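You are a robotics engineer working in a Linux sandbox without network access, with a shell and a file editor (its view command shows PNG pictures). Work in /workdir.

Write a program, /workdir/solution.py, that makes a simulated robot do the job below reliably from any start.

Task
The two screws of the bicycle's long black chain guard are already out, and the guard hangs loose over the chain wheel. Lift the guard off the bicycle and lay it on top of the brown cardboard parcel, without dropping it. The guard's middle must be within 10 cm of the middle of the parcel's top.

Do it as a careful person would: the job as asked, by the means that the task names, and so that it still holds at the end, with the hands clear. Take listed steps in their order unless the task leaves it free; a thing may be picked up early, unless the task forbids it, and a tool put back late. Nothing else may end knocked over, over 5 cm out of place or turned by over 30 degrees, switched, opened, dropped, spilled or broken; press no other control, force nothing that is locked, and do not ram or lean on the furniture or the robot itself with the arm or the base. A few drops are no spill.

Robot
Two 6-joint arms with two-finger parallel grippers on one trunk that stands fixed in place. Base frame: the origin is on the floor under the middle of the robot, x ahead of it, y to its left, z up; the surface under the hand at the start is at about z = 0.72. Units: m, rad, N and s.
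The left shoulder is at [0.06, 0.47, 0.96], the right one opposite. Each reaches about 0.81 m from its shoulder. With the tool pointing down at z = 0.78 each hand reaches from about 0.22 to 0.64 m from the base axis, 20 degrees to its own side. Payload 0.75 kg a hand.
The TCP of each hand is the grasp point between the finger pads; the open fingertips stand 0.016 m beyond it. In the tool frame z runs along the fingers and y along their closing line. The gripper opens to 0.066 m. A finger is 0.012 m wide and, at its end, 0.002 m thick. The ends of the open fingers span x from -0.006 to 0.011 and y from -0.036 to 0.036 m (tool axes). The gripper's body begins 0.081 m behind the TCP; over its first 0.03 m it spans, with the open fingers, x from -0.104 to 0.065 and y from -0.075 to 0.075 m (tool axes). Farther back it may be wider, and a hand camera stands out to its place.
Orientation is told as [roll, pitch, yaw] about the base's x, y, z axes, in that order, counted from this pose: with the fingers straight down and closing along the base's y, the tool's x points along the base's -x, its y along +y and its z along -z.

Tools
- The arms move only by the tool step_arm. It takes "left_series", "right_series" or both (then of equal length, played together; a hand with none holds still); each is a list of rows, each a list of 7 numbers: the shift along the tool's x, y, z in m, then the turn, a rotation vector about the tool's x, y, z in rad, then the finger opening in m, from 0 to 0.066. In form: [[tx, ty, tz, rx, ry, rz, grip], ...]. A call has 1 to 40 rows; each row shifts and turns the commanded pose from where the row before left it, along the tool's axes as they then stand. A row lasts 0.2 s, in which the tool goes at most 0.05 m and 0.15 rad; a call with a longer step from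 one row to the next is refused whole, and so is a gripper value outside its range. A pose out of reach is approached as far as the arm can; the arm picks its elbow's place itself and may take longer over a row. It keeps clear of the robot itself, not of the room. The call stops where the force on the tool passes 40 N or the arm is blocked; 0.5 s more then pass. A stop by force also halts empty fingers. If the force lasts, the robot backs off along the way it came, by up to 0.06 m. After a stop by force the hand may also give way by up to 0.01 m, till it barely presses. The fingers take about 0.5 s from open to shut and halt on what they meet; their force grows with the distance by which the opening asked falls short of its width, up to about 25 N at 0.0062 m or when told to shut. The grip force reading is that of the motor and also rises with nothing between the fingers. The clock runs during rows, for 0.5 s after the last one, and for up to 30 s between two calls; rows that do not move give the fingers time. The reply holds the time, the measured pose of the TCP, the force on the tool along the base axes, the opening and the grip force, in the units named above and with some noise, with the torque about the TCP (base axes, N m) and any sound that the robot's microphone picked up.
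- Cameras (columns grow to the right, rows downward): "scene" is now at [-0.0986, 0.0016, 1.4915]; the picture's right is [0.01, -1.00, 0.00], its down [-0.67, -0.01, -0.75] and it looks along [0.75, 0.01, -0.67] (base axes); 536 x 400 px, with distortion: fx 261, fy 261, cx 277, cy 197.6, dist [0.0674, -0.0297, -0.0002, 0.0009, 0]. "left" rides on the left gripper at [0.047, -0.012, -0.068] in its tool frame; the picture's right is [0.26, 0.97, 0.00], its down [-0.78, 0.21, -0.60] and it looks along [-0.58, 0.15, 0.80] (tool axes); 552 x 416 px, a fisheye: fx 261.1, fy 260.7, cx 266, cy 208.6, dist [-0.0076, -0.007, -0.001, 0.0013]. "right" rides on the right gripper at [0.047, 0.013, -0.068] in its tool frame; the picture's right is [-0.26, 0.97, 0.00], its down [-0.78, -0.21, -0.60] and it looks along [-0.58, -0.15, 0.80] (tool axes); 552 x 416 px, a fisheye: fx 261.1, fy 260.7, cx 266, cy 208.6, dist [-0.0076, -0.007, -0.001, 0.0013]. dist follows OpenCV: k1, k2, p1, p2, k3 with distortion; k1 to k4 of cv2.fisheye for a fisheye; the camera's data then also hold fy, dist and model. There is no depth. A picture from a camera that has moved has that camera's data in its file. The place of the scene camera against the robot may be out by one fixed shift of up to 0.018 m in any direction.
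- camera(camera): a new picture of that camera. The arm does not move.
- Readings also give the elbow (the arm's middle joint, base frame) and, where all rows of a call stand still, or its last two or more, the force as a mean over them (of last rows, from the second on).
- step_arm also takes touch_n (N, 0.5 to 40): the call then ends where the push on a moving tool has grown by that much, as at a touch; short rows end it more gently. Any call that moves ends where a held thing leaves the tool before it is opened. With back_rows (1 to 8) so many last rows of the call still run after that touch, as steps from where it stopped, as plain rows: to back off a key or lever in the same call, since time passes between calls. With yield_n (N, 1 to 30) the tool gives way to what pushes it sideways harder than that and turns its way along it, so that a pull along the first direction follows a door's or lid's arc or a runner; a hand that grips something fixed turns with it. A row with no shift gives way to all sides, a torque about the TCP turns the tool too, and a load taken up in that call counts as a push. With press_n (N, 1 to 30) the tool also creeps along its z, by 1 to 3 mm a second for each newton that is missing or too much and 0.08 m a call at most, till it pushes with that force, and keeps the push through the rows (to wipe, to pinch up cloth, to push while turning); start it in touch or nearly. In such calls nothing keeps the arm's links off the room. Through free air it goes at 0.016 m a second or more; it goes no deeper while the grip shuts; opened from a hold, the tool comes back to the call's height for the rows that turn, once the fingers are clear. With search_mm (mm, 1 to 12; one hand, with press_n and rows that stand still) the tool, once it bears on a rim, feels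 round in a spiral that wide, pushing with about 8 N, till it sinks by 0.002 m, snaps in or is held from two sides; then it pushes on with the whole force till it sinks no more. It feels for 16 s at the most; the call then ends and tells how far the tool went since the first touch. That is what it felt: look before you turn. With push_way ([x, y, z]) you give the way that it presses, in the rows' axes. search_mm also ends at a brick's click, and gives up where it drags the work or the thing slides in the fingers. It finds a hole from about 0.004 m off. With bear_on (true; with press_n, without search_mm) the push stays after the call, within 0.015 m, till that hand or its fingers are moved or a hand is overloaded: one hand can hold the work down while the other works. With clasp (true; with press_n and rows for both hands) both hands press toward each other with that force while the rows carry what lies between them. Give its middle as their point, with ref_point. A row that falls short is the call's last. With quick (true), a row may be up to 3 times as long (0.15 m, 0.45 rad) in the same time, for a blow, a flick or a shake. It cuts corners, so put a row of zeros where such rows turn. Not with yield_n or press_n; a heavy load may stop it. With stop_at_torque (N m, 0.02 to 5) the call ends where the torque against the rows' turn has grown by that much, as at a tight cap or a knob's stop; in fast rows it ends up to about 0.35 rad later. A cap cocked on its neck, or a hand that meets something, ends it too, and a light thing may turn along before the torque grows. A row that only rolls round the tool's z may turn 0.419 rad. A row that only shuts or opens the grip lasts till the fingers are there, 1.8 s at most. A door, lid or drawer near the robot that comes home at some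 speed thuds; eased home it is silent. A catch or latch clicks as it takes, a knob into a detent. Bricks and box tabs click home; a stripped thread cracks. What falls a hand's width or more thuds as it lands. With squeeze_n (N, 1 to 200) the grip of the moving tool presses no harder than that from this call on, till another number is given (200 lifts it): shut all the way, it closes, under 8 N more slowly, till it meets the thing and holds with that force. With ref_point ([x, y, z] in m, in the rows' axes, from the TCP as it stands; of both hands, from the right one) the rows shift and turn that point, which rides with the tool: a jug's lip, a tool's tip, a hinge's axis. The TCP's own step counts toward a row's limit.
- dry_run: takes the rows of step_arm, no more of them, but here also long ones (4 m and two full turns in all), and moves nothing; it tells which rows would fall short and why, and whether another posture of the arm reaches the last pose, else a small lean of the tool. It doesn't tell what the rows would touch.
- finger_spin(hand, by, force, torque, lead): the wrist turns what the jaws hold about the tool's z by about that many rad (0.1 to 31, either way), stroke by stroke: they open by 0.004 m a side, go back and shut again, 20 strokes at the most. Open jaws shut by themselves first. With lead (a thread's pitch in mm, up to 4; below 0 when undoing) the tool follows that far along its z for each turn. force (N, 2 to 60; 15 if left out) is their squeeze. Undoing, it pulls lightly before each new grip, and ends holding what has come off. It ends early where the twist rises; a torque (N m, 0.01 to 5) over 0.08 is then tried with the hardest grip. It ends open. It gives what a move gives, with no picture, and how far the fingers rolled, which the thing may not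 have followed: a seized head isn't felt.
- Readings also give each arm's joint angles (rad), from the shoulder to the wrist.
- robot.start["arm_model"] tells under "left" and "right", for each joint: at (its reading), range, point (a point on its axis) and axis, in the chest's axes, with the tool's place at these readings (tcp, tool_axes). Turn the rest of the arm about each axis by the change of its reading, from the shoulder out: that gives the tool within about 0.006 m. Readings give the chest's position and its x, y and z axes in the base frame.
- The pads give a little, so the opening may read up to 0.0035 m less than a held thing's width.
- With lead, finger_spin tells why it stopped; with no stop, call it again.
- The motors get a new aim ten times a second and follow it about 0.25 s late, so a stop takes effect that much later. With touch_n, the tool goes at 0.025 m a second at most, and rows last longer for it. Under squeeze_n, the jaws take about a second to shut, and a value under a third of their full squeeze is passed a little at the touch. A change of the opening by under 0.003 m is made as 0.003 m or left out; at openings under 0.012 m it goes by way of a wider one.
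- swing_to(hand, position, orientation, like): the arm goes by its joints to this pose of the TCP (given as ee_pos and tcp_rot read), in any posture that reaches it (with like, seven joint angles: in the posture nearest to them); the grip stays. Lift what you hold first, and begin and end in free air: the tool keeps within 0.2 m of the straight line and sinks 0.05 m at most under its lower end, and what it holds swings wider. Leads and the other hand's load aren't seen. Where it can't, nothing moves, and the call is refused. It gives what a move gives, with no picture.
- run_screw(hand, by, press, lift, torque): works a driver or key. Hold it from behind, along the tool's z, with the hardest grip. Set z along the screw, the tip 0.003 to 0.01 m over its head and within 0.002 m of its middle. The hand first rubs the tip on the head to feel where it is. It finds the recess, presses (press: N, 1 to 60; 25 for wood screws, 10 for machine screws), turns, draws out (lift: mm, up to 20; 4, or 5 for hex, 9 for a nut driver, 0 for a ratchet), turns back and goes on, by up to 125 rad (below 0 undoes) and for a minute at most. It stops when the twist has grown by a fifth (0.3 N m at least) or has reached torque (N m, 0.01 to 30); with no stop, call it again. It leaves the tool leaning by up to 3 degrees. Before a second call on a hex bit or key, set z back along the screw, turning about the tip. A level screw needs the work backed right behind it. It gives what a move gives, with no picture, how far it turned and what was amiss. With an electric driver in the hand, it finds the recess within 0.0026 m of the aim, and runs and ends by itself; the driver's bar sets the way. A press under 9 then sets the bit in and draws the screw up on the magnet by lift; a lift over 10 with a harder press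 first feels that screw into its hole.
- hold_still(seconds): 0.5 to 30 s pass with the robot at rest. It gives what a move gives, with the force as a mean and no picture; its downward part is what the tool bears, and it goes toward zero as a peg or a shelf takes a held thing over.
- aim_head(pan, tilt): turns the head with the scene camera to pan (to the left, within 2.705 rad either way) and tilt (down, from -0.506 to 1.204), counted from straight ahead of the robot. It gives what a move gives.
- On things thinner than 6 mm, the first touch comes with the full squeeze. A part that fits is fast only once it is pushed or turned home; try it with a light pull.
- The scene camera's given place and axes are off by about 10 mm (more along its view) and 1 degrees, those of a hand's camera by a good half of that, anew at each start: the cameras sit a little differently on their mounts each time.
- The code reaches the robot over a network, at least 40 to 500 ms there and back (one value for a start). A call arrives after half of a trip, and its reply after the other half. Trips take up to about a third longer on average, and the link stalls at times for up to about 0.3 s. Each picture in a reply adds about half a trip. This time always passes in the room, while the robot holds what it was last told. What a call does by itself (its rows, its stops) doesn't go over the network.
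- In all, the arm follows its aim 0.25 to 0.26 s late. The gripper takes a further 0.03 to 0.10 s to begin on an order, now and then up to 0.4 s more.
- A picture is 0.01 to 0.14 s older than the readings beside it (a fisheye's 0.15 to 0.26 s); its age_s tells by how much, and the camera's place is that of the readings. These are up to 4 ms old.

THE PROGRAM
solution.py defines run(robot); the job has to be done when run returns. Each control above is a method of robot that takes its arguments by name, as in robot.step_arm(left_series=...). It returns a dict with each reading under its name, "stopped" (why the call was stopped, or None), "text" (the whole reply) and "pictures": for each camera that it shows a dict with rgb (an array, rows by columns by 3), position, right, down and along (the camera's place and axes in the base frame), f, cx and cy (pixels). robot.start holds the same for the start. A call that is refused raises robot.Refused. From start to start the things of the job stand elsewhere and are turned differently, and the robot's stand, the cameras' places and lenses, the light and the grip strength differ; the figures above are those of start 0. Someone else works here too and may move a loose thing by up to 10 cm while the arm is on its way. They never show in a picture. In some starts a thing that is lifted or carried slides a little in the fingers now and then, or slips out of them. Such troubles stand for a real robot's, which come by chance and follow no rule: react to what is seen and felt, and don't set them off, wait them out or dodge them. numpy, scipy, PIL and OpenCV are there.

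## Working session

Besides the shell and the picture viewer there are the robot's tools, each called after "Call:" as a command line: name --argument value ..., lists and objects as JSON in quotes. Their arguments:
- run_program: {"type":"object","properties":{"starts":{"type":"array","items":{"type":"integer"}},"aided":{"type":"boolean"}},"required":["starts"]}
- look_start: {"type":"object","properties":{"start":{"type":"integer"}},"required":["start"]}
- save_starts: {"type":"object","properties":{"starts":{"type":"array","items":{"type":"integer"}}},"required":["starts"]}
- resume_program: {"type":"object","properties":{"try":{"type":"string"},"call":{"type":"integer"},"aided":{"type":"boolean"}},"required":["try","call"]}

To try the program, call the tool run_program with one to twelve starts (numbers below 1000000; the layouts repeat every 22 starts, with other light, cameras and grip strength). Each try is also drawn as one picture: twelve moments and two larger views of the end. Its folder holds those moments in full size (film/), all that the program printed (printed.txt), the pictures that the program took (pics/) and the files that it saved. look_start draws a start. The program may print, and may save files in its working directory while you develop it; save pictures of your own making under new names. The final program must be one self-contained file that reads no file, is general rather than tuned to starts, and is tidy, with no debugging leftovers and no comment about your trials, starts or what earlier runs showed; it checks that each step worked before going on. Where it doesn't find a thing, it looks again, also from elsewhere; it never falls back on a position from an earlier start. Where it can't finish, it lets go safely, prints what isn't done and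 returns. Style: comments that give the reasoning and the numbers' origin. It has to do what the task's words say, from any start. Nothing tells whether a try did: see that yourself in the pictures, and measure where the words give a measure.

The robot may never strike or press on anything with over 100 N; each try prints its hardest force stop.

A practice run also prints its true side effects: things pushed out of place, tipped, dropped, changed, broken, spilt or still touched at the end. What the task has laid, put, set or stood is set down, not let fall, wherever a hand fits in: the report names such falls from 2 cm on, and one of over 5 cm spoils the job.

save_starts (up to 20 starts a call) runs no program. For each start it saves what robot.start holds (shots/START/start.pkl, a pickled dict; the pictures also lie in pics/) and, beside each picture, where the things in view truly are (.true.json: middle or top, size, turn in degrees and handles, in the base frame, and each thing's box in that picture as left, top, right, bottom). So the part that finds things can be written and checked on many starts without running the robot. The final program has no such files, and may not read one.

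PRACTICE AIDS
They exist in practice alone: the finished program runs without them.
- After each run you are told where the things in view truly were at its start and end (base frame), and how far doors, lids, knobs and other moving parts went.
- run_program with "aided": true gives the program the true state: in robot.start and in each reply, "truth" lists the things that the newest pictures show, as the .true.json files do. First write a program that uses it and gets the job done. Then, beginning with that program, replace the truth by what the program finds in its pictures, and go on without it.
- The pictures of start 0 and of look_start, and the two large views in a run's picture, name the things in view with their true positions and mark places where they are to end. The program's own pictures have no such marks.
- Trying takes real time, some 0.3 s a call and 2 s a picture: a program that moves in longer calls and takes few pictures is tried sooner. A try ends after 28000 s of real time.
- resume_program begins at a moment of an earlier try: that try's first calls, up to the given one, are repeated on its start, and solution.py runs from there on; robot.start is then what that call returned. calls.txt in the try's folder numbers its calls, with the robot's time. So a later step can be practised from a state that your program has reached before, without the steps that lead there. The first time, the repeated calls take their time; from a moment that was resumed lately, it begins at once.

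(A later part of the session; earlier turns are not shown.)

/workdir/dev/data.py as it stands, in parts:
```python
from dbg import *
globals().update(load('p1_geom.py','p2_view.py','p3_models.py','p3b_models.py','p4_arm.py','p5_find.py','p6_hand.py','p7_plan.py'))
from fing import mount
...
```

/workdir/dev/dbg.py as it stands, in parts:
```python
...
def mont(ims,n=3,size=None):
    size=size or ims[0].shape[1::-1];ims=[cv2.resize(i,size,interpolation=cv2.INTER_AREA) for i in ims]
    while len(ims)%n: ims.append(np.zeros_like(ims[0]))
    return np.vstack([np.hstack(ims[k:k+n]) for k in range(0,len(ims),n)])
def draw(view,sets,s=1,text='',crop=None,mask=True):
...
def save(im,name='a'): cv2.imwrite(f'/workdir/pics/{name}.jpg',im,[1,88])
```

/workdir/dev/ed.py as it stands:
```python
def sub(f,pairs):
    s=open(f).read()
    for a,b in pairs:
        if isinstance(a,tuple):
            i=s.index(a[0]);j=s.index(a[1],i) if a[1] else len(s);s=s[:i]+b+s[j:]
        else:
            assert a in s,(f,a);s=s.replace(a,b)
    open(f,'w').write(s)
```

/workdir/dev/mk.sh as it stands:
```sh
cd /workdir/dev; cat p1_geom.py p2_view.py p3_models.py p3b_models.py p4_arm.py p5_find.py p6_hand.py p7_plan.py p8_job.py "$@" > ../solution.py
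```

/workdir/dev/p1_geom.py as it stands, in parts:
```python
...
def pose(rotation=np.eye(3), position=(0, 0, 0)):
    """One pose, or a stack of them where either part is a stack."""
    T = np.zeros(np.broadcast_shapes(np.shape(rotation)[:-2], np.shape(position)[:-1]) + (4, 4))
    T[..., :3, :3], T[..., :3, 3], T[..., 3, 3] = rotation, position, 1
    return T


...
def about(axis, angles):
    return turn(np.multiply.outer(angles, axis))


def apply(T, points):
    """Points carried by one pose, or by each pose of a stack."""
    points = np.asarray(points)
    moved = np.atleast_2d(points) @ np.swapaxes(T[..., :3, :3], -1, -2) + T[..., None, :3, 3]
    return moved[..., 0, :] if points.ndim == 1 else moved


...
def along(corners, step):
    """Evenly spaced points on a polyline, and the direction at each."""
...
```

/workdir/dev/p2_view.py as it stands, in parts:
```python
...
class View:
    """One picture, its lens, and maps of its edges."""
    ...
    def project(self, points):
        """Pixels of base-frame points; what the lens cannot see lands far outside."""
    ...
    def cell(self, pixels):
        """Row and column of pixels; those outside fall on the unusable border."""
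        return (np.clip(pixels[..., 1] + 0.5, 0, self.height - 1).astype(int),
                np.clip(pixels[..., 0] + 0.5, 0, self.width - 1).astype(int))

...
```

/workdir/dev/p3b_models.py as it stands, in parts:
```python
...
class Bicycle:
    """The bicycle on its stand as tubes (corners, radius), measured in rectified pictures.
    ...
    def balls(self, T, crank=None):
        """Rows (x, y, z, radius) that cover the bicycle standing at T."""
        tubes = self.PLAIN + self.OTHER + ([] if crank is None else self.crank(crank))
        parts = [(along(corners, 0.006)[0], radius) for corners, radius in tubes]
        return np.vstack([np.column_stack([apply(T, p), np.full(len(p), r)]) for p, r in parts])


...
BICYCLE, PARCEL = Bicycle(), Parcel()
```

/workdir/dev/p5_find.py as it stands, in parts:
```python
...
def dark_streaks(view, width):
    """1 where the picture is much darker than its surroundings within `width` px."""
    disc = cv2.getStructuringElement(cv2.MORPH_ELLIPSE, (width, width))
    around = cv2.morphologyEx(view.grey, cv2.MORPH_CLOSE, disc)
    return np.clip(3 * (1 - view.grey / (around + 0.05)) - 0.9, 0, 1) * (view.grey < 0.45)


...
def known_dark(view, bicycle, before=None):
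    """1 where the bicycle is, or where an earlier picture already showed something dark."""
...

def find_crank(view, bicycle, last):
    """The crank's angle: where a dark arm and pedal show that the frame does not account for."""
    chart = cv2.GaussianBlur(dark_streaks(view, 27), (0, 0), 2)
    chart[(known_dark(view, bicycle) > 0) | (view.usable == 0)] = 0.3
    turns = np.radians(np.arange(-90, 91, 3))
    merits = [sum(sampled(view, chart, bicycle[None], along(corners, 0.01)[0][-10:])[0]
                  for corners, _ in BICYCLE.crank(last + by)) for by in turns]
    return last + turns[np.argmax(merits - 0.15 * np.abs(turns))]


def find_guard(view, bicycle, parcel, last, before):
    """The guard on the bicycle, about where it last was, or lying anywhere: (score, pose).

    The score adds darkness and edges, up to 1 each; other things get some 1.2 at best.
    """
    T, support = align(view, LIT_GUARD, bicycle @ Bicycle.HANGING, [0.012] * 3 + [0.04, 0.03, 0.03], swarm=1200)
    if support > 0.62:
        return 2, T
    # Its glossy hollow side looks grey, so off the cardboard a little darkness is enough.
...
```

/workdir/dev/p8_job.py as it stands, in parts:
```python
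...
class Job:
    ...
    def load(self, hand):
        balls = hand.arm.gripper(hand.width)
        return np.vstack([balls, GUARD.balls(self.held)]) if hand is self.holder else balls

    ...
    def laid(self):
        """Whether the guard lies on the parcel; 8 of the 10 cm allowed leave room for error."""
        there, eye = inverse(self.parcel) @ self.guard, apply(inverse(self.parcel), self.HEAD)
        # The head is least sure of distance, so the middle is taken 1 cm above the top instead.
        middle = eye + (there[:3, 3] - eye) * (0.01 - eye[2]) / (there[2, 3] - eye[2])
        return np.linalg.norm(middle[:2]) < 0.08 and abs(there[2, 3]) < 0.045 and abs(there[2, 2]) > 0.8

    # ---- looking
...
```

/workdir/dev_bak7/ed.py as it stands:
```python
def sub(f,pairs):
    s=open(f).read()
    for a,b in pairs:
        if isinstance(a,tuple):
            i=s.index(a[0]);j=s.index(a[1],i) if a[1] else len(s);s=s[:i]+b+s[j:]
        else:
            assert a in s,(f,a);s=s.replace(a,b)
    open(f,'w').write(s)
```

View /workdir/pics/a.jpg

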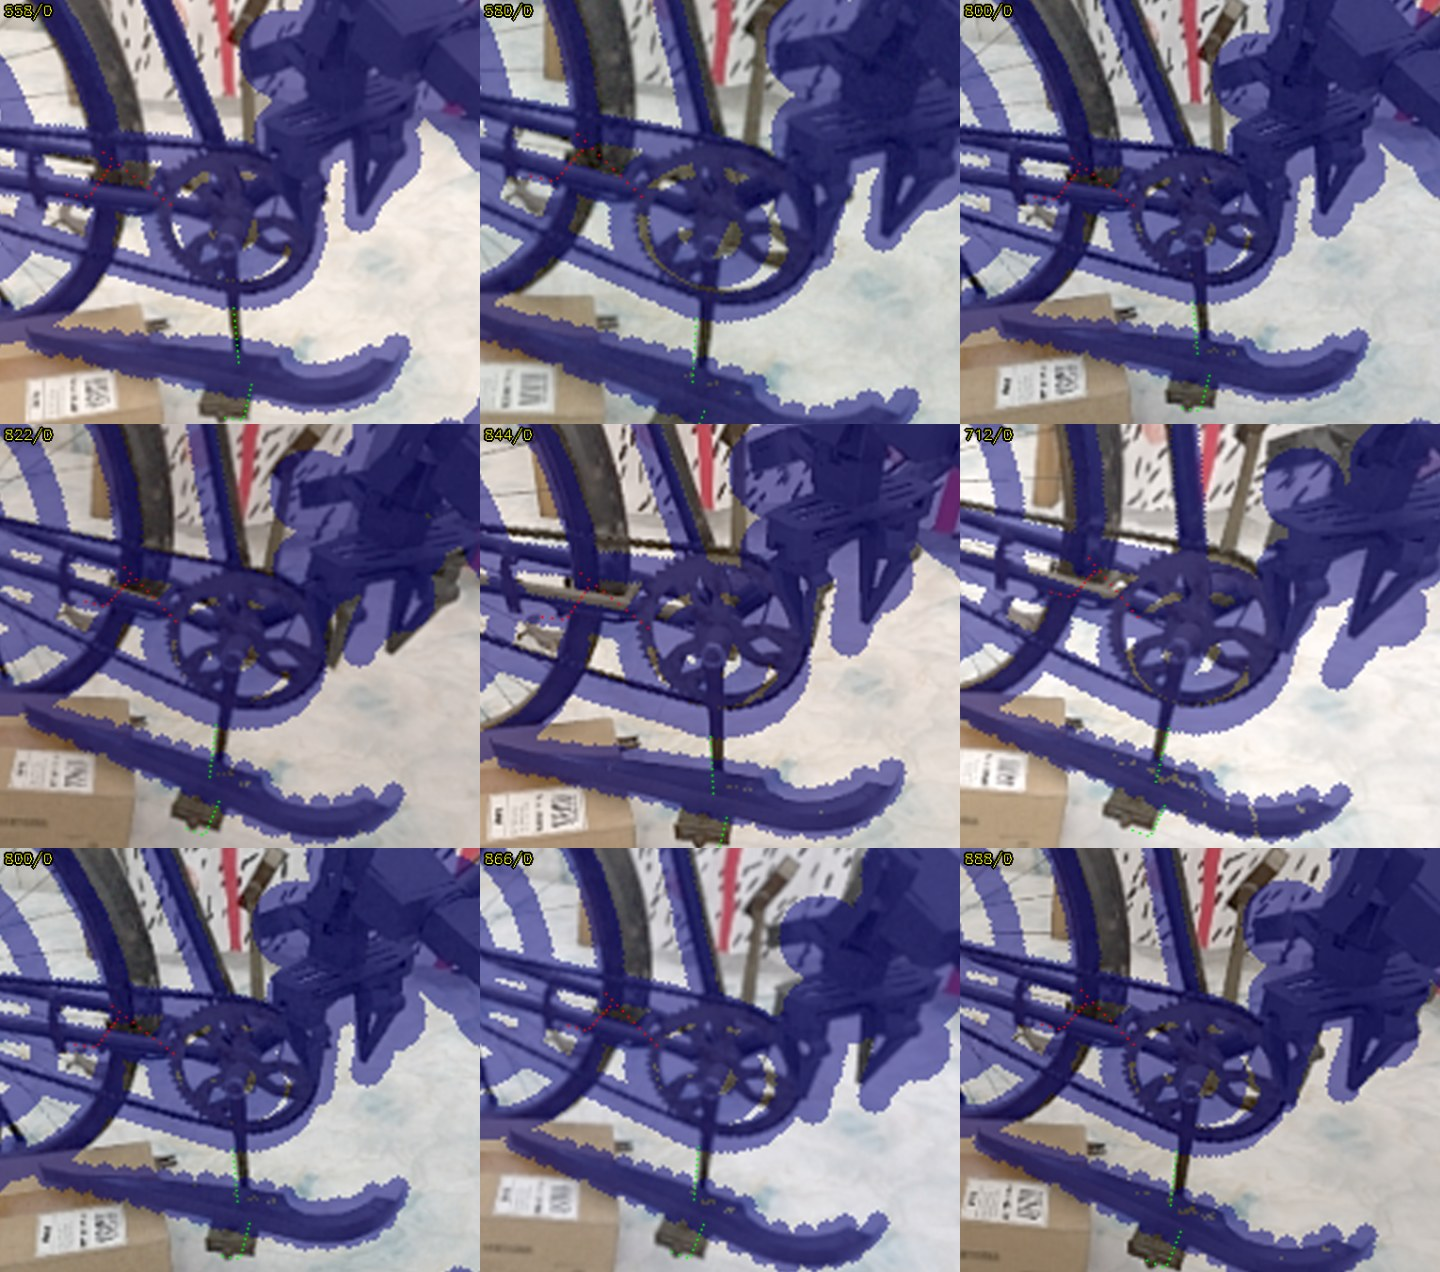

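```bash
cd /workdir/dev; cat > k1.py <<'E'
from data import *
import glob,json
cases=[c for c in pickle.load(open('crank_cases.pkl','rb')) if c[5] is not None and c[0].endswith('/0')]
cases=[c+(276,) for c in cases]
for d in sorted(glob.glob('../runs/*_start*')):
    s=int(d.split('start')[-1]);r=int(d.split('/')[-1][:3])
    if r<96 or r in(110,112): continue
    try: L=pickle.load(open(d+'/log.pkl','rb'));S=pickle.load(open(d+'/snaps.pkl','rb'))
    except Exception: continue
    e=[x for x in L if x[0]=='survey']
    if len(e)<2 or not S: continue
    x=e[-1];cases.append((f'{r}:{s}/e',x[1],x[2],x[3],x[4],S[-1]['job']['bicycle'],276 if s%22==8 else 237 if s%22==5 else 223))
print(len(cases));pickle.dump(cases,open('crank_cases2.pkl','wb'))
E
python3 k1.py
cat > k3.py <<'E'
from data import *
cases=pickle.load(open('crank_cases2.pkl','rb'))
def find_crank2(view, bicycle, last):
    dark = cv2.GaussianBlur(dark_streaks(view, 35), (0, 0), 1.2)
    turns = np.radians(np.arange(-90, 91, 1.5))
    cranks = bicycle @ pose(about(-Y, last + turns), Bicycle.CRANK)
    def seen(points):
        cells=view.cell(view.project(apply(cranks, points)));return np.where(view.usable[cells],dark[cells],np.nan)
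    arm=np.array([[x,-0.088,0] for x in np.arange(0.1,0.171,0.01)]);pedal=np.array([[0.178,y,0] for y in np.arange(-0.19,-0.119,0.01)])
    m=0
    for part,half in ((arm,0.022),(pedal,0.06)):
        m=m+np.nan_to_num(seen(part)-np.fmax(seen(part+half*Z),seen(part-half*Z))).mean(1)
    m=m-0.15*np.abs(turns)
    return last+turns[m.argmax()],m.max()
for n,lens,place,us,g,b,t in cases:
    v=View(lens);v.place=place;v.usable=us.copy()
    a=np.degrees(find_crank(v,b,Bicycle.PEDAL));c,m=find_crank2(v,b,Bicycle.PEDAL);c=np.degrees(c)
    print(n,t,f'{a-t:.0f} {c-t:.0f} {m:.2f}','<<' if abs(c-t)>12 else '',end=' | ')
E
OMP_NUM_THREADS=1 python3 k3.py
```

```text
70
558/0 276 -130 -1 0.73  | 558/0 276 -130 -1 0.73  | 580/0 276 -133 4 0.84  | 800/0 276 -7 4 0.80  | 822/0 276 -1 2 0.74  | 844/0 276 -130 -88 0.76 << | 712/0 276 -142 -4 0.94  | 800/0 276 -7 4 0.80  | 866/0 276 2 0 0.84  | 888/0 276 -1 0 0.88  | 910/0 276 -136 -85 0.79 << | 932/0 276 -1 -2 0.87  | 96:49/e 237 5 5 0.96  | 96:600/e 223 7 8 1.45  | 96:603/e 223 -2 -0 1.48  | 96:604/e 223 -2 -2 0.79  | 96:605/e 223 -2 -0 1.49  | 96:606/e 223 -5 -4 1.39  | 96:607/e 223 -5 -4 1.29  | 96:608/e 223 -2 -2 1.43  | 97:609/e 223 -2 -0 1.44  | 97:610/e 223 -5 -4 1.15  | 97:611/e 223 -2 -2 1.44  | 97:612/e 223 -2 -0 1.64  | 97:613/e 223 -2 -0 1.50  | 97:614/e 223 13 16 1.06 << | 97:615/e 223 -2 -0 1.48  | 97:616/e 223 -2 -2 0.79  | 97:617/e 223 -2 -0 1.37  | 97:618/e 223 -2 -0 1.11  | 97:619/e 223 34 38 1.74 << | 97:620/e 223 -5 -5 1.47  | 100:137/e 237 -4 -1 1.43  | 100:600/e 223 -2 1 1.14  | 100:614/e 223 -2 -0 1.47  | 100:625/e 223 -5 -2 1.00  | 100:636/e 223 -2 1 1.52  | 100:641/e 223 -2 -0 1.33  | 108:600/e 223 -2 1 1.06  | 108:614/e 223 1 1 1.64  | 108:619/e 223 -2 -0 1.53  | 108:625/e 223 -2 1 1.34  | 108:636/e 223 -2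 1 1.48  | 109:290/e 223 -2 -0 1.38  | 109:293/e 223 -2 -4 0.46  | 109:500/e 223 -2 -0 1.37  | 109:53/e 223 -2 -0 1.47  | 109:54/e 223 -2 -0 0.81  | 109:9/e 223 -2 1 1.41  | 111:799/e 223 -2 -4 0.41  | 111:800/e 276 -55 -54 0.14 << | 111:821/e 223 -2 -4 0.55  | 111:822/e 276 -1 4 1.41  | 111:844/e 276 2 4 1.21  | 113:712/e 276 -4 -2 1.61  | 113:800/e 276 -58 -54 0.16 << | 113:843/e 223 1 1 0.58  | 113:861/e 223 -2 1 1.66  | 113:863/e 237 -1 0 1.32  | 113:865/e 223 -5 -4 0.45  | 113:866/e 276 -1 4 1.35  | 113:877/e 223 -5 -4 1.52  | 114:883/e 223 -5 -0 1.40  | 114:885/e 237 -4 -1 1.29  | 114:887/e 223 -5 -5 0.50  | 114:888/e 276 2 2 1.63  | 114:889/e 223 -2 1 1.61  | 114:893/e 223 -5 -2 1.29  | 114:910/e 276 -10 -2 0.78  | 114:932/e 276 2 4 1.26  | 
```

```bash
cd /workdir/dev; cat > k3.py <<'E'
from data import *
cases=pickle.load(open('crank_cases2.pkl','rb'))
def find_crank2(view, bicycle, last,wa=1,kn=1):
    dark = cv2.GaussianBlur(dark_streaks(view, 35), (0, 0), 1.2)
    free = view.usable * (1 - kn*known_dark(view, bicycle))
    turns = np.radians(np.arange(-90, 91, 1.5))
    cranks = bicycle @ pose(about(-Y, last + turns), Bicycle.CRANK)
    m=-0.15*np.abs(turns)
    for ends,half,w in (([[0.1,-0.088,0],[0.17,-0.088,0]],0.022,wa),([[0.178,-0.12,0],[0.178,-0.19,0]],0.06,1)):
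        on,*beside=(view.cell(view.project(apply(cranks,along(ends,0.01)[0]+by*Z))) for by in (0,half,-half))
        m=m+w*(free[on]*(dark[on]-np.maximum(*[(dark*view.usable)[c] for c in beside]))).mean(1)
    return np.degrees(last+turns),m
for n,lens,place,us,g,b,t in cases:
    v=View(lens);v.place=place;v.usable=us.copy()
    a,m=find_crank2(v,b,Bicycle.PEDAL);c=a[m.argmax()];gap=m[abs(a-t)<12].max()-m[abs(a-t)>20].max()
    if n.endswith('/0') or gap<.3: print(n,t,f'{c-t:.0f} {m.max():.2f} gap {gap:.2f}','<<' if abs(c-t)>12 else '')
E
OMP_NUM_THREADS=1 python3 k3.py
```

```text
558/0 276 -1 0.77 gap 0.45 
558/0 276 -1 0.77 gap 0.45 
580/0 276 4 0.89 gap 0.41 
800/0 276 2 0.82 gap 0.31 
822/0 276 5 0.98 gap 0.37 
844/0 276 2 0.76 gap 0.16 
712/0 276 -4 1.14 gap 0.60 
800/0 276 2 0.82 gap 0.31 
866/0 276 2 1.02 gap 0.47 
888/0 276 2 0.91 gap 0.31 
910/0 276 4 0.80 gap 0.31 
932/0 276 -1 0.76 gap 0.35 
97:614/e 223 18 1.02 gap -0.01 <<
97:619/e 223 38 1.74 gap -1.21 <<
109:293/e 223 -4 0.41 gap 0.26 
111:799/e 223 -4 0.34 gap 0.08 
111:800/e 276 -54 0.16 gap -0.27 <<
113:800/e 276 -54 0.16 gap -0.28 <<
113:865/e 223 -4 0.39 gap 0.21 
114:887/e 223 -4 0.45 gap 0.19 
```

```bash
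cd /workdir/dev; cat > /tmp/e.py <<'E'
from ed import sub
sub('p5_find.py',[(('def find_crank(','def find_guard('),'''def find_crank(view, bicycle, last):
    """The crank's angle: where its arm and pedal are dark, with light on both sides of them."""
    dark = cv2.GaussianBlur(dark_streaks(view, 35), (0, 0), 1.2) * view.usable
    free = view.usable * (1 - known_dark(view, bicycle))
    turns = np.radians(np.arange(-90, 91, 1.5))
    cranks, merits = bicycle @ pose(about(-Y, last + turns), Bicycle.CRANK), -0.15 * np.abs(turns)
    # The arm beyond the chain wheel, and the pedal; each with a distance (m) that is just clear of it.
    for ends, clear in ([[0.1, -0.088, 0], [0.17, -0.088, 0]], 0.022), ([[0.178, -0.12, 0], [0.178, -0.19, 0]], 0.06):
        on, left, right = (view.cell(view.project(apply(cranks, along(ends, 0.01)[0] + by * Z)))
                           for by in (0, clear, -clear))
        merits += (free[on] * (dark[on] - np.maximum(dark[left], dark[right]))).mean(1)
    return last + turns[merits.argmax()]


''')])
E
PYTHONPATH=. python3 /tmp/e.py; cat > k3.py <<'E'
from data import *
for n,lens,place,us,g,b,t in pickle.load(open('crank_cases2.pkl','rb')):
    v=View(lens);v.place=place;v.usable=us.copy()
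    c=np.degrees(find_crank(v,b,np.radians(t) if n.endswith('e') else Bicycle.PEDAL));print(f'{c-t:.0f}',end=' ')
E
OMP_NUM_THREADS=1 python3 k3.py; cd ..; for d in runs/0[7-9]* runs/1*; do [ -f $d/dbg.txt ] && l=$(grep "survey" $d/dbg.txt | tail -1) && case "$l" in *z-1.00*) ;; *) echo $d $l $(tail -1 $d/printed.txt | cut -c1-30);; esac; done
```

```text
-1 -1 4 2 5 2 -4 2 2 2 4 -1 6 8 0 -2 0 -3 -3 -2 0 -3 -2 0 -2 16 0 -2 -2 0 38 -4 -2 2 0 0 0 0 0 2 0 2 0 0 -3 0 0 -2 2 -3 -52 -3 3 3 -2 -52 2 2 2 -3 4 -4 0 0 -3 3 2 -2 -3 3 runs/070_start500
runs/072_start484 [10] survey [444 -44 871] [442 -56] s1.70 z0.92 cr221 The guard lies on the parcel.
runs/072_start500 [10] survey [392 32 865] [386 42] s1.64 z0.94 cr221 The guard lies on the parcel.
runs/072_start505 [10] survey [383 23 863] [387 36] s1.68 z0.93 cr221 The guard lies on the parcel.
runs/073_start543 [10] survey [458 68 891] [486 48] s1.70 z-0.99 cr218 The guard lies on the parcel.
runs/074_start530
runs/075_start557 [0] survey [ 638 162 1035] [ 712 -172] s2.00 z-0.29 cr221 Not done: the guard was not se
runs/077_start557 [0] survey [ 638 162 1035] [ 712 -172] s2.00 z-0.29 cr221
runs/078_start557 [0] survey [ 638 162 1035] [ 712 -172] s2.00 z-0.29 cr221
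runs/081_start3
runs/084_start5 [0] survey [ 669 -125 1026] [ 411 -174] s2.00 z-0.29 cr221
runs/085_start5 [0] survey [ 669 -125 1026] [ 411 -174] s2.00 z-0.29 cr221
runs/086_start5
runs/087_start5
runs/088_start5
runs/090_start27 [17] survey [ 655 -126 1019] [ 396 -167] s2.00 z-0.25 cr221 Not done: the guard was not se
runs/090_start5 [21] survey [ 636 -120 1027] [ 396 -174] s2.00 z-0.25 cr221 Not done: the guard was not se
runs/091_start5
runs/092_start5
runs/093_start5
runs/095_start49 [0] survey [ 663 -137 1028] [ 405 -178] s2.00 z-0.28 cr221 IndexError: index -1 is out of
runs/098_start619
runs/099_start619
runs/100_start625 [9] survey [533 -7 811] [570 -84] s1.18 z0.89 cr218 Not done: the guard was not se
runs/101_start625
runs/102_start625
runs/103_start619
runs/104_start614
runs/105_start600
runs/106_start614
runs/107_start619
runs/109_start53 [15] survey [587 -67 885] [567 -79] s1.72 z-0.99 cr221 The guard lies on the parcel.
runs/110_start712 [9] survey [ 319 -217 730] [ 608 -184] s1.57 z0.97 cr71 Not done: the guard was not se
runs/110_start728 [16] survey [252 14 760] [419 1] s1.86 z-0.05 cr218 Not done: the guard was not se
runs/110_start752 #73 survey Not done: the guard was not se
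runs/111_start843 [5] survey [ 641 161 1049] [ 727 -182] s2.00 z-0.29 cr221 Not done: the guard was not se
runs/112_start712 [1] survey [ 493 -464 892] [ 605 -240] s1.54 z-0.99 cr134 Not done: the guard was not se
runs/112_start843 [1] survey [ 641 161 1049] [ 728 -183] s2.00 z-0.29 cr221 Not done: the guard was not se
runs/114_start910 [10] survey [ 578 -252 900] [ 582 -215] s1.52 z-0.92 cr131 The guard lies on the parcel.
```

```bash
cd /workdir/dev; cat > k2.py <<'E'
from data import *
ims=[]
for n,lens,place,us,g,b,t in pickle.load(open('crank_cases2.pkl','rb')):
    if n in('800/0','113:800/e') and len(ims)<1 or n=='113:800/e':
        v=View(lens);v.place=place;v.usable=us.copy();print(n,b[:2,3])
        ims.append(draw(v,[(BICYCLE.balls(b,np.radians(276))[::3,:3],(0,255,0))],s=1.3,text=n,mask=False))
save(mont(ims,2))
E
python3 k2.py; cat ../runs/113_start800/dbg.txt ../runs/113_start800/printed.txt
```

```text
800/0 [ 0.51309536 -0.48907923]
113:800/e [ 0.4867732  -0.46978248]
[0] survey [ 479 -425  896] [ 596 -226] s1.55 z-1.00 cr140
pick right F 76 [4.  2.9 3.3 3.9 3.3 3.1]
[1] see 0.60 91,76,-105
[2] see 0.84 86,91,-91
[3] see 0.86 89,99,-112
[4] see 0.87 61,57,-49
 in [2 0 0] [0 0 0] w34
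shut 0.0027
#25 lay
[5] hold 0.98 43,53,-12 z-41,-3,91
[6] parcel 1.00 [ 0.59  -0.204  0.87 ] tilt0
cost 4.1
place c4.1 at[20 20 15] roll180 yaw120
[7] parcel 1.00 [ 0.585 -0.206  0.87 ] tilt0
[8] hold 0.92 42,53,-11 z-40,-3,92
place c3.7 at[20 20 15] roll180 yaw120
way m0.033 7/8/10 -> -10/14/60 sp-30
 [1 1 6] [ 1 -1  0] w3
 [0 0 1] [0 0 1] w34
 [0 0 2] [0 0 0] w34
[9] left 0.60 62,51,-50
gap 0.026
 [0 0 0] [0 0 0] w34
[10] survey [ 576 -161  893] [ 586 -212] s1.46 z-1.00 cr140
The guard lies on the parcel.
```

View /workdir/pics/a.jpg

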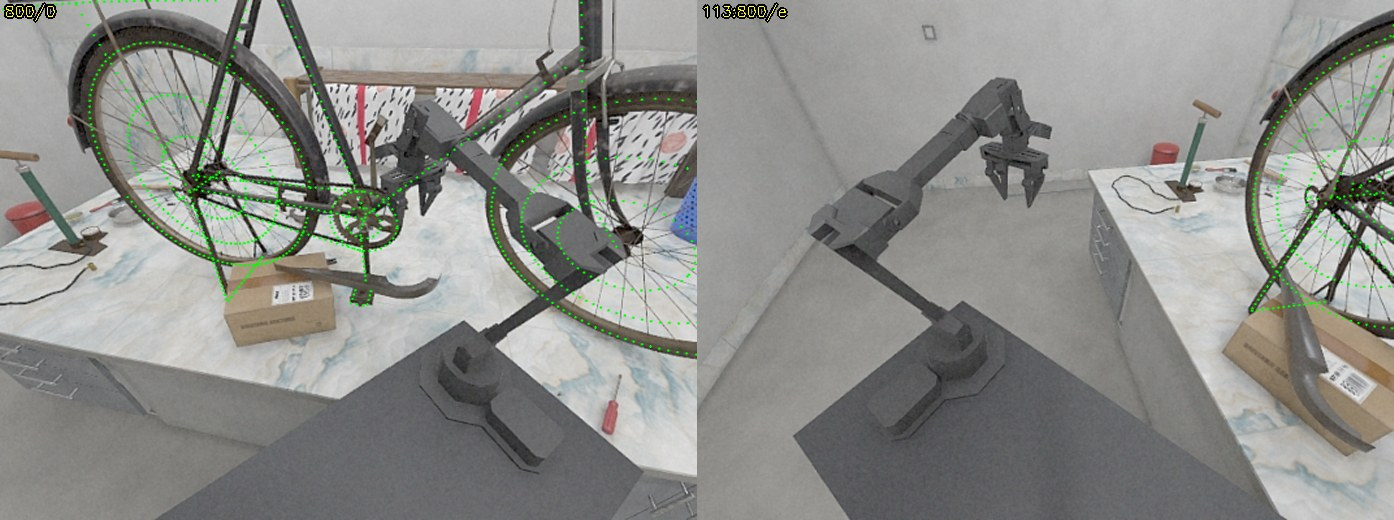

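```bash
cd /workdir/dev; cat > /tmp/e.py <<'E'
from ed import sub
sub('p5_find.py',[('''    return last + turns[merits.argmax()]
''','''    return last + turns[merits.argmax()] if merits.max() > 0.3 else last     # of 2 in plain view
''')])
sub('p8_job.py',[('''        return np.linalg.norm(middle[:2]) < 0.08 and abs(there[2, 3]) < 0.045 and abs(there[2, 2]) > 0.8
''','''        # Face up it slopes like a roof; face down it is level, unless something else props it up.
        settled = there[2, 2] > 0.8 or there[2, 2] < -0.96
        return np.linalg.norm(middle[:2]) < 0.08 and abs(there[2, 3]) < 0.045 and settled
''')])
E
PYTHONPATH=. python3 /tmp/e.py; sh mk.sh dbgrun.py
```

```text
(no output)
```

Call:
run_program --starts '[910,954,976,998,712,866]'

```text
start 910: the program ran to its end; ended at 97 s after 50 calls; force stops 0; side effects: none; picture: runs/115_start910/film.png
truly, at the start (base frame, m): chain guard middle [0.452, -0.411, 0.905], turned -146.0 degrees; parcel middle [0.578, -0.226, 0.795], turned -111.0 degrees; front guard bracket middle [0.395, -0.534, 1.087], turned to -0.0 degrees (shut 0.0, open 0.0); lower bell crank middle [0.441, -0.531, 1.101], turned to -0.0 degrees (shut -1.0, open 5.0); long brake rod middle [0.357, -0.616, 1.269], slid to -0.0 (shut -0.001, open 0.005); pedal crank middle [0.493, -0.494, 1.058], turned to -54.6 degrees (shut 0.0, open 360.0); right pedal middle [0.387, -0.407, 0.88], turned to 56.1 degrees (shut 0.0, open 360.0); rear brake stirrup middle [0.603, -0.399, 1.053], slid to -0.0 (shut 0.0, open 0.004); left pedal middle [0.617, -0.599, 1.236], turned to 0.4 degrees (shut 0.0, open 360.0); upper bell crank middle [0.259, -0.715, 1.423], turned to -0.0 degrees (shut -3.0, open 15.0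); rear guard bracket middle [0.628, -0.289, 1.11], turned to -0.0 degrees (shut 0.0, open 0.0); bicycle middle [0.663, -0.343, 1.34], turned -135.0 degrees
truly, at the end (base frame, m): chain guard middle [0.603, -0.187, 0.885], turned -131.0 degrees; parcel middle [0.578, -0.226, 0.795], turned -111.0 degrees; front guard bracket middle [0.395, -0.534, 1.087], turned to -0.0 degrees (shut 0.0, open 0.0); long brake rod middle [0.357, -0.616, 1.269], slid to -0.0 (shut -0.001, open 0.005); pedal crank middle [0.493, -0.494, 1.058], turned to -54.6 degrees (shut 0.0, open 360.0); right pedal middle [0.387, -0.407, 0.881], turned to 56.0 degrees (shut 0.0, open 360.0); rear brake stirrup middle [0.603, -0.399, 1.053], slid to -0.0 (shut 0.0, open 0.004); left pedal middle [0.618, -0.599, 1.236], turned to 0.4 degrees (shut 0.0, open 360.0); rear guard bracket middle [0.629, -0.289, 1.11], turned to -0.0 degrees (shut 0.0, open 0.0); bicycle middle [0.663, -0.343, 1.34], turned -135.0 degrees
truly, parts that move: front guard bracket turns from 0 (shut) to 0 (open) degrees: -0 at the start, -0 to -0 on the way, -0 at the end; lower bell crank turns from -1 (shut) to 5 (open) degrees: -0 at the start, -0 to -0 on the way, -0 at the end; long brake rod slides from -1 (shut) to 5 (open) mm: -0 at the start, -0 to -0 on the way, -0 at the end; pedal crank turns from 0 (shut) to 360 (open) degrees: -54.6 at the start, -54.6 to -54.6 on the way, -54.6 at the end; right pedal turns from 0 (shut) to 360 (open) degrees: 56.1 at the start, 56 to 56.1 on the way, 56 at the end; rear brake stirrup slides from 0 (shut) to 4 (open) mm: -0 at the start, -0 to -0 on the way, -0 at the end; left pedal turns from 0 (shut) to 360 (open) degrees: 0.4 at the start, 0.4 to 0.4 on the way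, 0.4 at the end; upper bell crank turns from -3 (shut) to 15 (open) degrees: -0 at the start, -0 to -0 on the way, -0 at the end
The guard lies on the parcel.

start 954: the program ran to its end; ended at 100 s after 47 calls; force stops 0; side effects: none; picture: runs/115_start954/film.png
truly, at the start (base frame, m): chain guard middle [0.452, -0.411, 0.905], turned -146.0 degrees; parcel middle [0.578, -0.226, 0.795], turned -111.0 degrees; front guard bracket middle [0.395, -0.534, 1.087], turned to -0.0 degrees (shut 0.0, open 0.0); lower bell crank middle [0.441, -0.531, 1.101], turned to -0.0 degrees (shut -1.0, open 5.0); long brake rod middle [0.357, -0.616, 1.269], slid to -0.0 (shut -0.001, open 0.005); pedal crank middle [0.493, -0.494, 1.058], turned to -54.6 degrees (shut 0.0, open 360.0); right pedal middle [0.387, -0.407, 0.88], turned to 56.1 degrees (shut 0.0, open 360.0); rear brake stirrup middle [0.603, -0.399, 1.053], slid to -0.0 (shut 0.0, open 0.004); left pedal middle [0.617, -0.599, 1.236], turned to 0.4 degrees (shut 0.0, open 360.0); rear guard bracket middle [0.628, -0.289, 1.11], turned to -0.0 degrees (shut 0.0, open 0.0); bicycle middle [0.663, -0.343, 1.34], turned -135.0 degrees
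truly, at the end (base frame, m): chain guard middle [0.599, -0.194, 0.885], turned -107.0 degrees; parcel middle [0.578, -0.226, 0.795], turned -111.0 degrees; front guard bracket middle [0.395, -0.534, 1.087], turned to -0.0 degrees (shut 0.0, open 0.0); long brake rod middle [0.357, -0.616, 1.269], slid to -0.0 (shut -0.001, open 0.005); pedal crank middle [0.493, -0.494, 1.058], turned to -54.6 degrees (shut 0.0, open 360.0); right pedal middle [0.387, -0.408, 0.881], turned to 56.1 degrees (shut 0.0, open 360.0); rear brake stirrup middle [0.603, -0.399, 1.053], slid to -0.0 (shut 0.0, open 0.004); left pedal middle [0.618, -0.599, 1.236], turned to 0.4 degrees (shut 0.0, open 360.0); rear guard bracket middle [0.629, -0.289, 1.11], turned to -0.0 degrees (shut 0.0, open 0.0); bicycle middle [0.663, -0.343, 1.34], turned -135.0 degrees
truly, parts that move: front guard bracket turns from 0 (shut) to 0 (open) degrees: -0 at the start, -0 to -0 on the way, -0 at the end; lower bell crank turns from -1 (shut) to 5 (open) degrees: -0 at the start, -0 to -0 on the way, -0 at the end; long brake rod slides from -1 (shut) to 5 (open) mm: -0 at the start, -0 to -0 on the way, -0 at the end; pedal crank turns from 0 (shut) to 360 (open) degrees: -54.6 at the start, -54.6 to -54.5 on the way, -54.6 at the end; right pedal turns from 0 (shut) to 360 (open) degrees: 56.1 at the start, 56 to 56.1 on the way, 56.1 at the end; rear brake stirrup slides from 0 (shut) to 4 (open) mm: -0 at the start, -0 to -0 on the way, -0 at the end; left pedal turns from 0 (shut) to 360 (open) degrees: 0.4 at the start, 0.4 to 0.4 on the way, 0.4 at the end; rear guard bracket turns from 0 (shut) to 0 (open) degrees: -0 at the start, -0 to -0 on the way, -0 at the end
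The guard lies on the parcel.

start 976: the program ran to its end; ended at 81 s after 41 calls; force stops 0; side effects: none; picture: runs/115_start976/film.png
truly, at the start (base frame, m): chain guard middle [0.452, -0.411, 0.905], turned -146.0 degrees; parcel middle [0.578, -0.226, 0.795], turned -111.0 degrees; front guard bracket middle [0.395, -0.534, 1.087], turned to -0.0 degrees (shut 0.0, open 0.0); lower bell crank middle [0.441, -0.531, 1.101], turned to -0.0 degrees (shut -1.0, open 5.0); long brake rod middle [0.357, -0.616, 1.269], slid to -0.0 (shut -0.001, open 0.005); pedal crank middle [0.493, -0.494, 1.058], turned to -54.6 degrees (shut 0.0, open 360.0); right pedal middle [0.387, -0.407, 0.88], turned to 56.1 degrees (shut 0.0, open 360.0); rear brake stirrup middle [0.603, -0.399, 1.053], slid to -0.0 (shut 0.0, open 0.004); left pedal middle [0.617, -0.599, 1.236], turned to 0.4 degrees (shut 0.0, open 360.0); upper bell crank middle [0.259, -0.715, 1.423], turned to -0.0 degrees (shut -3.0, open 15.0); rear guard bracket middle [0.628, -0.289, 1.11], turned to -0.0 degrees (shut 0.0, open 0.0); bicycle middle [0.663, -0.343, 1.34], turned -135.0 degrees
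truly, at the end (base frame, m): chain guard middle [0.542, -0.23, 0.885], turned -60.0 degrees; parcel middle [0.578, -0.226, 0.795], turned -111.0 degrees; front guard bracket middle [0.395, -0.534, 1.087], turned to -0.0 degrees (shut 0.0, open 0.0); long brake rod middle [0.357, -0.616, 1.269], slid to -0.0 (shut -0.001, open 0.005); pedal crank middle [0.493, -0.494, 1.058], turned to -54.8 degrees (shut 0.0, open 360.0); right pedal middle [0.387, -0.408, 0.881], turned to 56.5 degrees (shut 0.0, open 360.0); rear brake stirrup middle [0.603, -0.399, 1.053], slid to -0.0 (shut 0.0, open 0.004); left pedal middle [0.618, -0.599, 1.236], turned to 0.4 degrees (shut 0.0, open 360.0); upper bell crank middle [0.259, -0.715, 1.423], turned to -0.0 degrees (shut -3.0, open 15.0); rear guard bracket middle [0.629, -0.289, 1.11], turned to -0.0 degrees (shut 0.0, open 0.0); bicycle middle [0.663, -0.343, 1.34], turned -135.0 degrees
truly, parts that move: front guard bracket turns from 0 (shut) to 0 (open) degrees: -0 at the start, -0 to -0 on the way, -0 at the end; lower bell crank turns from -1 (shut) to 5 (open) degrees: -0 at the start, -0 to -0 on the way, -0 at the end; long brake rod slides from -1 (shut) to 5 (open) mm: -0 at the start, -0 to -0 on the way, -0 at the end; pedal crank turns from 0 (shut) to 360 (open) degrees: -54.6 at the start, -54.8 to -54.6 on the way, -54.8 at the end; right pedal turns from 0 (shut) to 360 (open) degrees: 56.1 at the start, 56.1 to 56.5 on the way, 56.5 at the end; rear brake stirrup slides from 0 (shut) to 4 (open) mm: -0 at the start, -0 to -0 on the way, -0 at the end; left pedal turns from 0 (shut) to 360 (open) degrees: 0.4 at the start, 0.4 to 0.4 on the way, 0.4 at the end; upper bell crank turns from -3 (shut) to 15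 (open) degrees: -0 at the start, -0 to -0 on the way, -0 at the end
The guard lies on the parcel.

start 998: the program ran to its end; ended at 90 s after 46 calls; force stops 0; side effects: none; picture: runs/115_start998/film.png
truly, at the start (base frame, m): chain guard middle [0.452, -0.411, 0.905], turned -146.0 degrees; parcel middle [0.578, -0.226, 0.795], turned -111.0 degrees; front guard bracket middle [0.395, -0.534, 1.087], turned to -0.0 degrees (shut 0.0, open 0.0); long brake rod middle [0.357, -0.616, 1.269], slid to -0.0 (shut -0.001, open 0.005); pedal crank middle [0.493, -0.494, 1.058], turned to -54.6 degrees (shut 0.0, open 360.0); right pedal middle [0.387, -0.407, 0.88], turned to 56.1 degrees (shut 0.0, open 360.0); rear brake stirrup middle [0.603, -0.399, 1.053], slid to -0.0 (shut 0.0, open 0.004); left pedal middle [0.617, -0.599, 1.236], turned to 0.4 degrees (shut 0.0, open 360.0); upper bell crank middle [0.259, -0.715, 1.423], turned to -0.0 degrees (shut -3.0, open 15.0); rear guard bracket middle [0.628, -0.289, 1.11], turned to -0.0 degrees (shut 0.0, open 0.0); bicycle middle [0.663, -0.343, 1.34], turned -135.0 degrees
truly, at the end (base frame, m): chain guard middle [0.583, -0.195, 0.885], turned -96.0 degrees; parcel middle [0.578, -0.226, 0.795], turned -111.0 degrees; front guard bracket middle [0.395, -0.534, 1.087], turned to -0.0 degrees (shut 0.0, open 0.0); long brake rod middle [0.357, -0.616, 1.269], slid to -0.0 (shut -0.001, open 0.005); pedal crank middle [0.493, -0.494, 1.058], turned to -54.9 degrees (shut 0.0, open 360.0); right pedal middle [0.387, -0.408, 0.881], turned to 56.4 degrees (shut 0.0, open 360.0); rear brake stirrup middle [0.603, -0.399, 1.053], slid to -0.0 (shut 0.0, open 0.004);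 left pedal middle [0.618, -0.599, 1.236], turned to 0.4 degrees (shut 0.0, open 360.0); rear guard bracket middle [0.629, -0.289, 1.11], turned to -0.0 degrees (shut 0.0, open 0.0); bicycle middle [0.663, -0.343, 1.34], turned -135.0 degrees
truly, parts that move: front guard bracket turns from 0 (shut) to 0 (open) degrees: -0 at the start, -0 to -0 on the way, -0 at the end; long brake rod slides from -1 (shut) to 5 (open) mm: -0 at the start, -0 to -0 on the way, -0 at the end; pedal crank turns from 0 (shut) to 360 (open) degrees: -54.6 at the start, -54.9 to -54.6 on the way, -54.9 at the end; right pedal turns from 0 (shut) to 360 (open) degrees: 56.1 at the start, 56.1 to 56.4 on the way, 56.4 at the end; rear brake stirrup slides from 0 (shut) to 4 (open) mm: -0 at the start, -0 to -0 on the way, -0 at the end; left pedal turns from 0 (shut) to 360 (open) degrees: 0.4 at the start, 0.4 to 0.4 on the way, 0.4 at the end; upper bell crank turns from -3 (shut) to 15 (open) degrees: -0 at the start, -0 to -0 on the way, -0 at the end; rear guard bracket turns from 0 (shut) to 0 (open) degrees: -0 at the start, -0 to -0 on the way, -0 at the end
The guard lies on the parcel.

start 712: the program ran to its end; ended at 89 s after 46 calls; force stops 0; side effects: none; picture: runs/115_start712/film.png
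truly, at the start (base frame, m): chain guard middle [0.452, -0.411, 0.905], turned -146.0 degrees; parcel middle [0.578, -0.226, 0.795], turned -111.0 degrees; front guard bracket middle [0.395, -0.534, 1.087], turned to -0.0 degrees (shut 0.0, open 0.0); long brake rod middle [0.357, -0.616, 1.269], slid to -0.0 (shut -0.001, open 0.005); pedal crank middle [0.493, -0.494, 1.058], turned to -54.6 degrees (shut 0.0, open 360.0); right pedal middle [0.387, -0.407, 0.88], turned to 56.1 degrees (shut 0.0, open 360.0); rear brake stirrup middle [0.603, -0.399, 1.053], slid to -0.0 (shut 0.0, open 0.004); left pedal middle [0.617, -0.599, 1.236], turned to 0.4 degrees (shut 0.0, open 360.0); rear guard bracket middle [0.628, -0.289, 1.11], turned to -0.0 degrees (shut 0.0, open 0.0); bicycle middle [0.663, -0.343, 1.34], turned -135.0 degrees
truly, at the end (base frame, m): chain guard middle [0.582, -0.177, 0.885], turned -117.0 degrees; parcel middle [0.578, -0.226, 0.795], turned -111.0 degrees; front guard bracket middle [0.395, -0.534, 1.087], turned to -0.0 degrees (shut 0.0, open 0.0); long brake rod middle [0.357, -0.616, 1.269], slid to -0.0 (shut -0.001, open 0.005); pedal crank middle [0.493, -0.494, 1.058], turned to -54.5 degrees (shut 0.0, open 360.0); right pedal middle [0.387, -0.407, 0.881], turned to 56.0 degrees (shut 0.0, open 360.0); rear brake stirrup middle [0.603, -0.399, 1.053], slid to -0.0 (shut 0.0, open 0.004); left pedal middle [0.617, -0.599, 1.236], turned to 0.4 degrees (shut 0.0, open 360.0); upper bell crank middle [0.259, -0.715, 1.423], turned to -0.0 degrees (shut -3.0, open 15.0); rear guard bracket middle [0.629, -0.289, 1.11], turned to -0.0 degrees (shut 0.0, open 0.0); bicycle middle [0.663, -0.343, 1.34], turned -135.0 degrees
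truly, parts that move: front guard bracket turns from 0 (shut) to 0 (open) degrees: -0 at the start, -0 to -0 on the way, -0 at the end; long brake rod slides from -1 (shut) to 5 (open) mm: -0 at the start, -0 to -0 on the way, -0 at the end; pedal crank turns from 0 (shut) to 360 (open) degrees: -54.6 at the start, -54.6 to -54.5 on the way, -54.5 at the end; right pedal turns from 0 (shut) to 360 (open) degrees: 56.1 at the start, 56 to 56.1 on the way, 56 at the end; rear brake stirrup slides from 0 (shut) to 4 (open) mm: -0 at the start, -0 to -0 on the way, -0 at the end; left pedal turns from 0 (shut) to 360 (open) degrees: 0.4 at the start, 0.4 to 0.4 on the way, 0.4 at the end; rear guard bracket turns from 0 (shut) to 0 (open) degrees: -0 at the start, -0 to -0 on the way, -0 at the end; bicycle stand turns from 0 (shut) to 72 (open) degrees: -0 at the start, -0 to -0 on the way, -0 at the end
The guard lies on the parcel.

start 866: the program ran to its end; ended at 98 s after 46 calls; force stops 0; side effects: none; picture: runs/115_start866/film.png
truly, at the start (base frame, m): chain guard middle [0.452, -0.411, 0.905], turned -146.0 degrees; parcel middle [0.578, -0.226, 0.795], turned -111.0 degrees; front guard bracket middle [0.395, -0.534, 1.087], turned to -0.0 degrees (shut 0.0, open 0.0); long brake rod middle [0.357, -0.616, 1.269], slid to -0.0 (shut -0.001, open 0.005); pedal crank middle [0.493, -0.494, 1.058], turned to -54.6 degrees (shut 0.0, open 360.0); right pedal middle [0.387, -0.407, 0.88], turned to 56.1 degrees (shut 0.0, open 360.0); rear brake stirrup middle [0.603, -0.399, 1.053], slid to -0.0 (shut 0.0, open 0.004); left pedal middle [0.617, -0.599, 1.236], turned to 0.4 degrees (shut 0.0, open 360.0); upper bell crank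 middle [0.259, -0.715, 1.423], turned to -0.0 degrees (shut -3.0, open 15.0); rear guard bracket middle [0.628, -0.289, 1.11], turned to -0.0 degrees (shut 0.0, open 0.0); bicycle middle [0.663, -0.343, 1.34], turned -135.0 degrees
truly, at the end (base frame, m): chain guard middle [0.603, -0.17, 0.885], turned -131.0 degrees; parcel middle [0.578, -0.226, 0.795], turned -111.0 degrees; long brake rod middle [0.358, -0.617, 1.269], slid to -0.0 (shut -0.001, open 0.005); pedal crank middle [0.494, -0.495, 1.058], turned to -54.6 degrees (shut 0.0, open 360.0); right pedal middle [0.388, -0.408, 0.881], turned to 56.3 degrees (shut 0.0, open 360.0); rear brake stirrup middle [0.604, -0.4, 1.053], slid to -0.0 (shut 0.0, open 0.004); left pedal middle [0.619, -0.601, 1.235], turned to 0.4 degrees (shut 0.0, open 360.0); upper bell crank middle [0.261, -0.717, 1.423], turned to -0.0 degrees (shut -3.0, open 15.0); rear guard bracket middle [0.629, -0.29, 1.11], turned to -0.0 degrees (shut 0.0, open 0.0); bicycle middle [0.664, -0.344, 1.34], turned -135.0 degrees
truly, parts that move: front guard bracket turns from 0 (shut) to 0 (open) degrees: -0 at the start, -0 to -0 on the way, -0 at the end; long brake rod slides from -1 (shut) to 5 (open) mm: -0 at the start, -0 to -0 on the way, -0 at the end; pedal crank turns from 0 (shut) to 360 (open) degrees: -54.6 at the start, -54.6 to -54.6 on the way, -54.6 at the end; right pedal turns from 0 (shut) to 360 (open) degrees: 56.1 at the start, 56.1 to 56.3 on the way, 56.3 at the end; rear brake stirrup slides from 0 (shut) to 4 (open) mm: -0 at the start, -0 to -0 on the way, -0 at the end; left pedal turns from 0 (shut) to 360 (open) degrees: 0.4 at the start, 0.4 to 0.4 on the way, 0.4 at the end; upper bell crank turns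 from -3 (shut) to 15 (open) degrees: -0 at the start, -0 to -0 on the way, -0 at the end; rear guard bracket turns from 0 (shut) to 0 (open) degrees: -0 at the start, -0 to -0 on the way, -0 at the end
The guard lies on the parcel.
```

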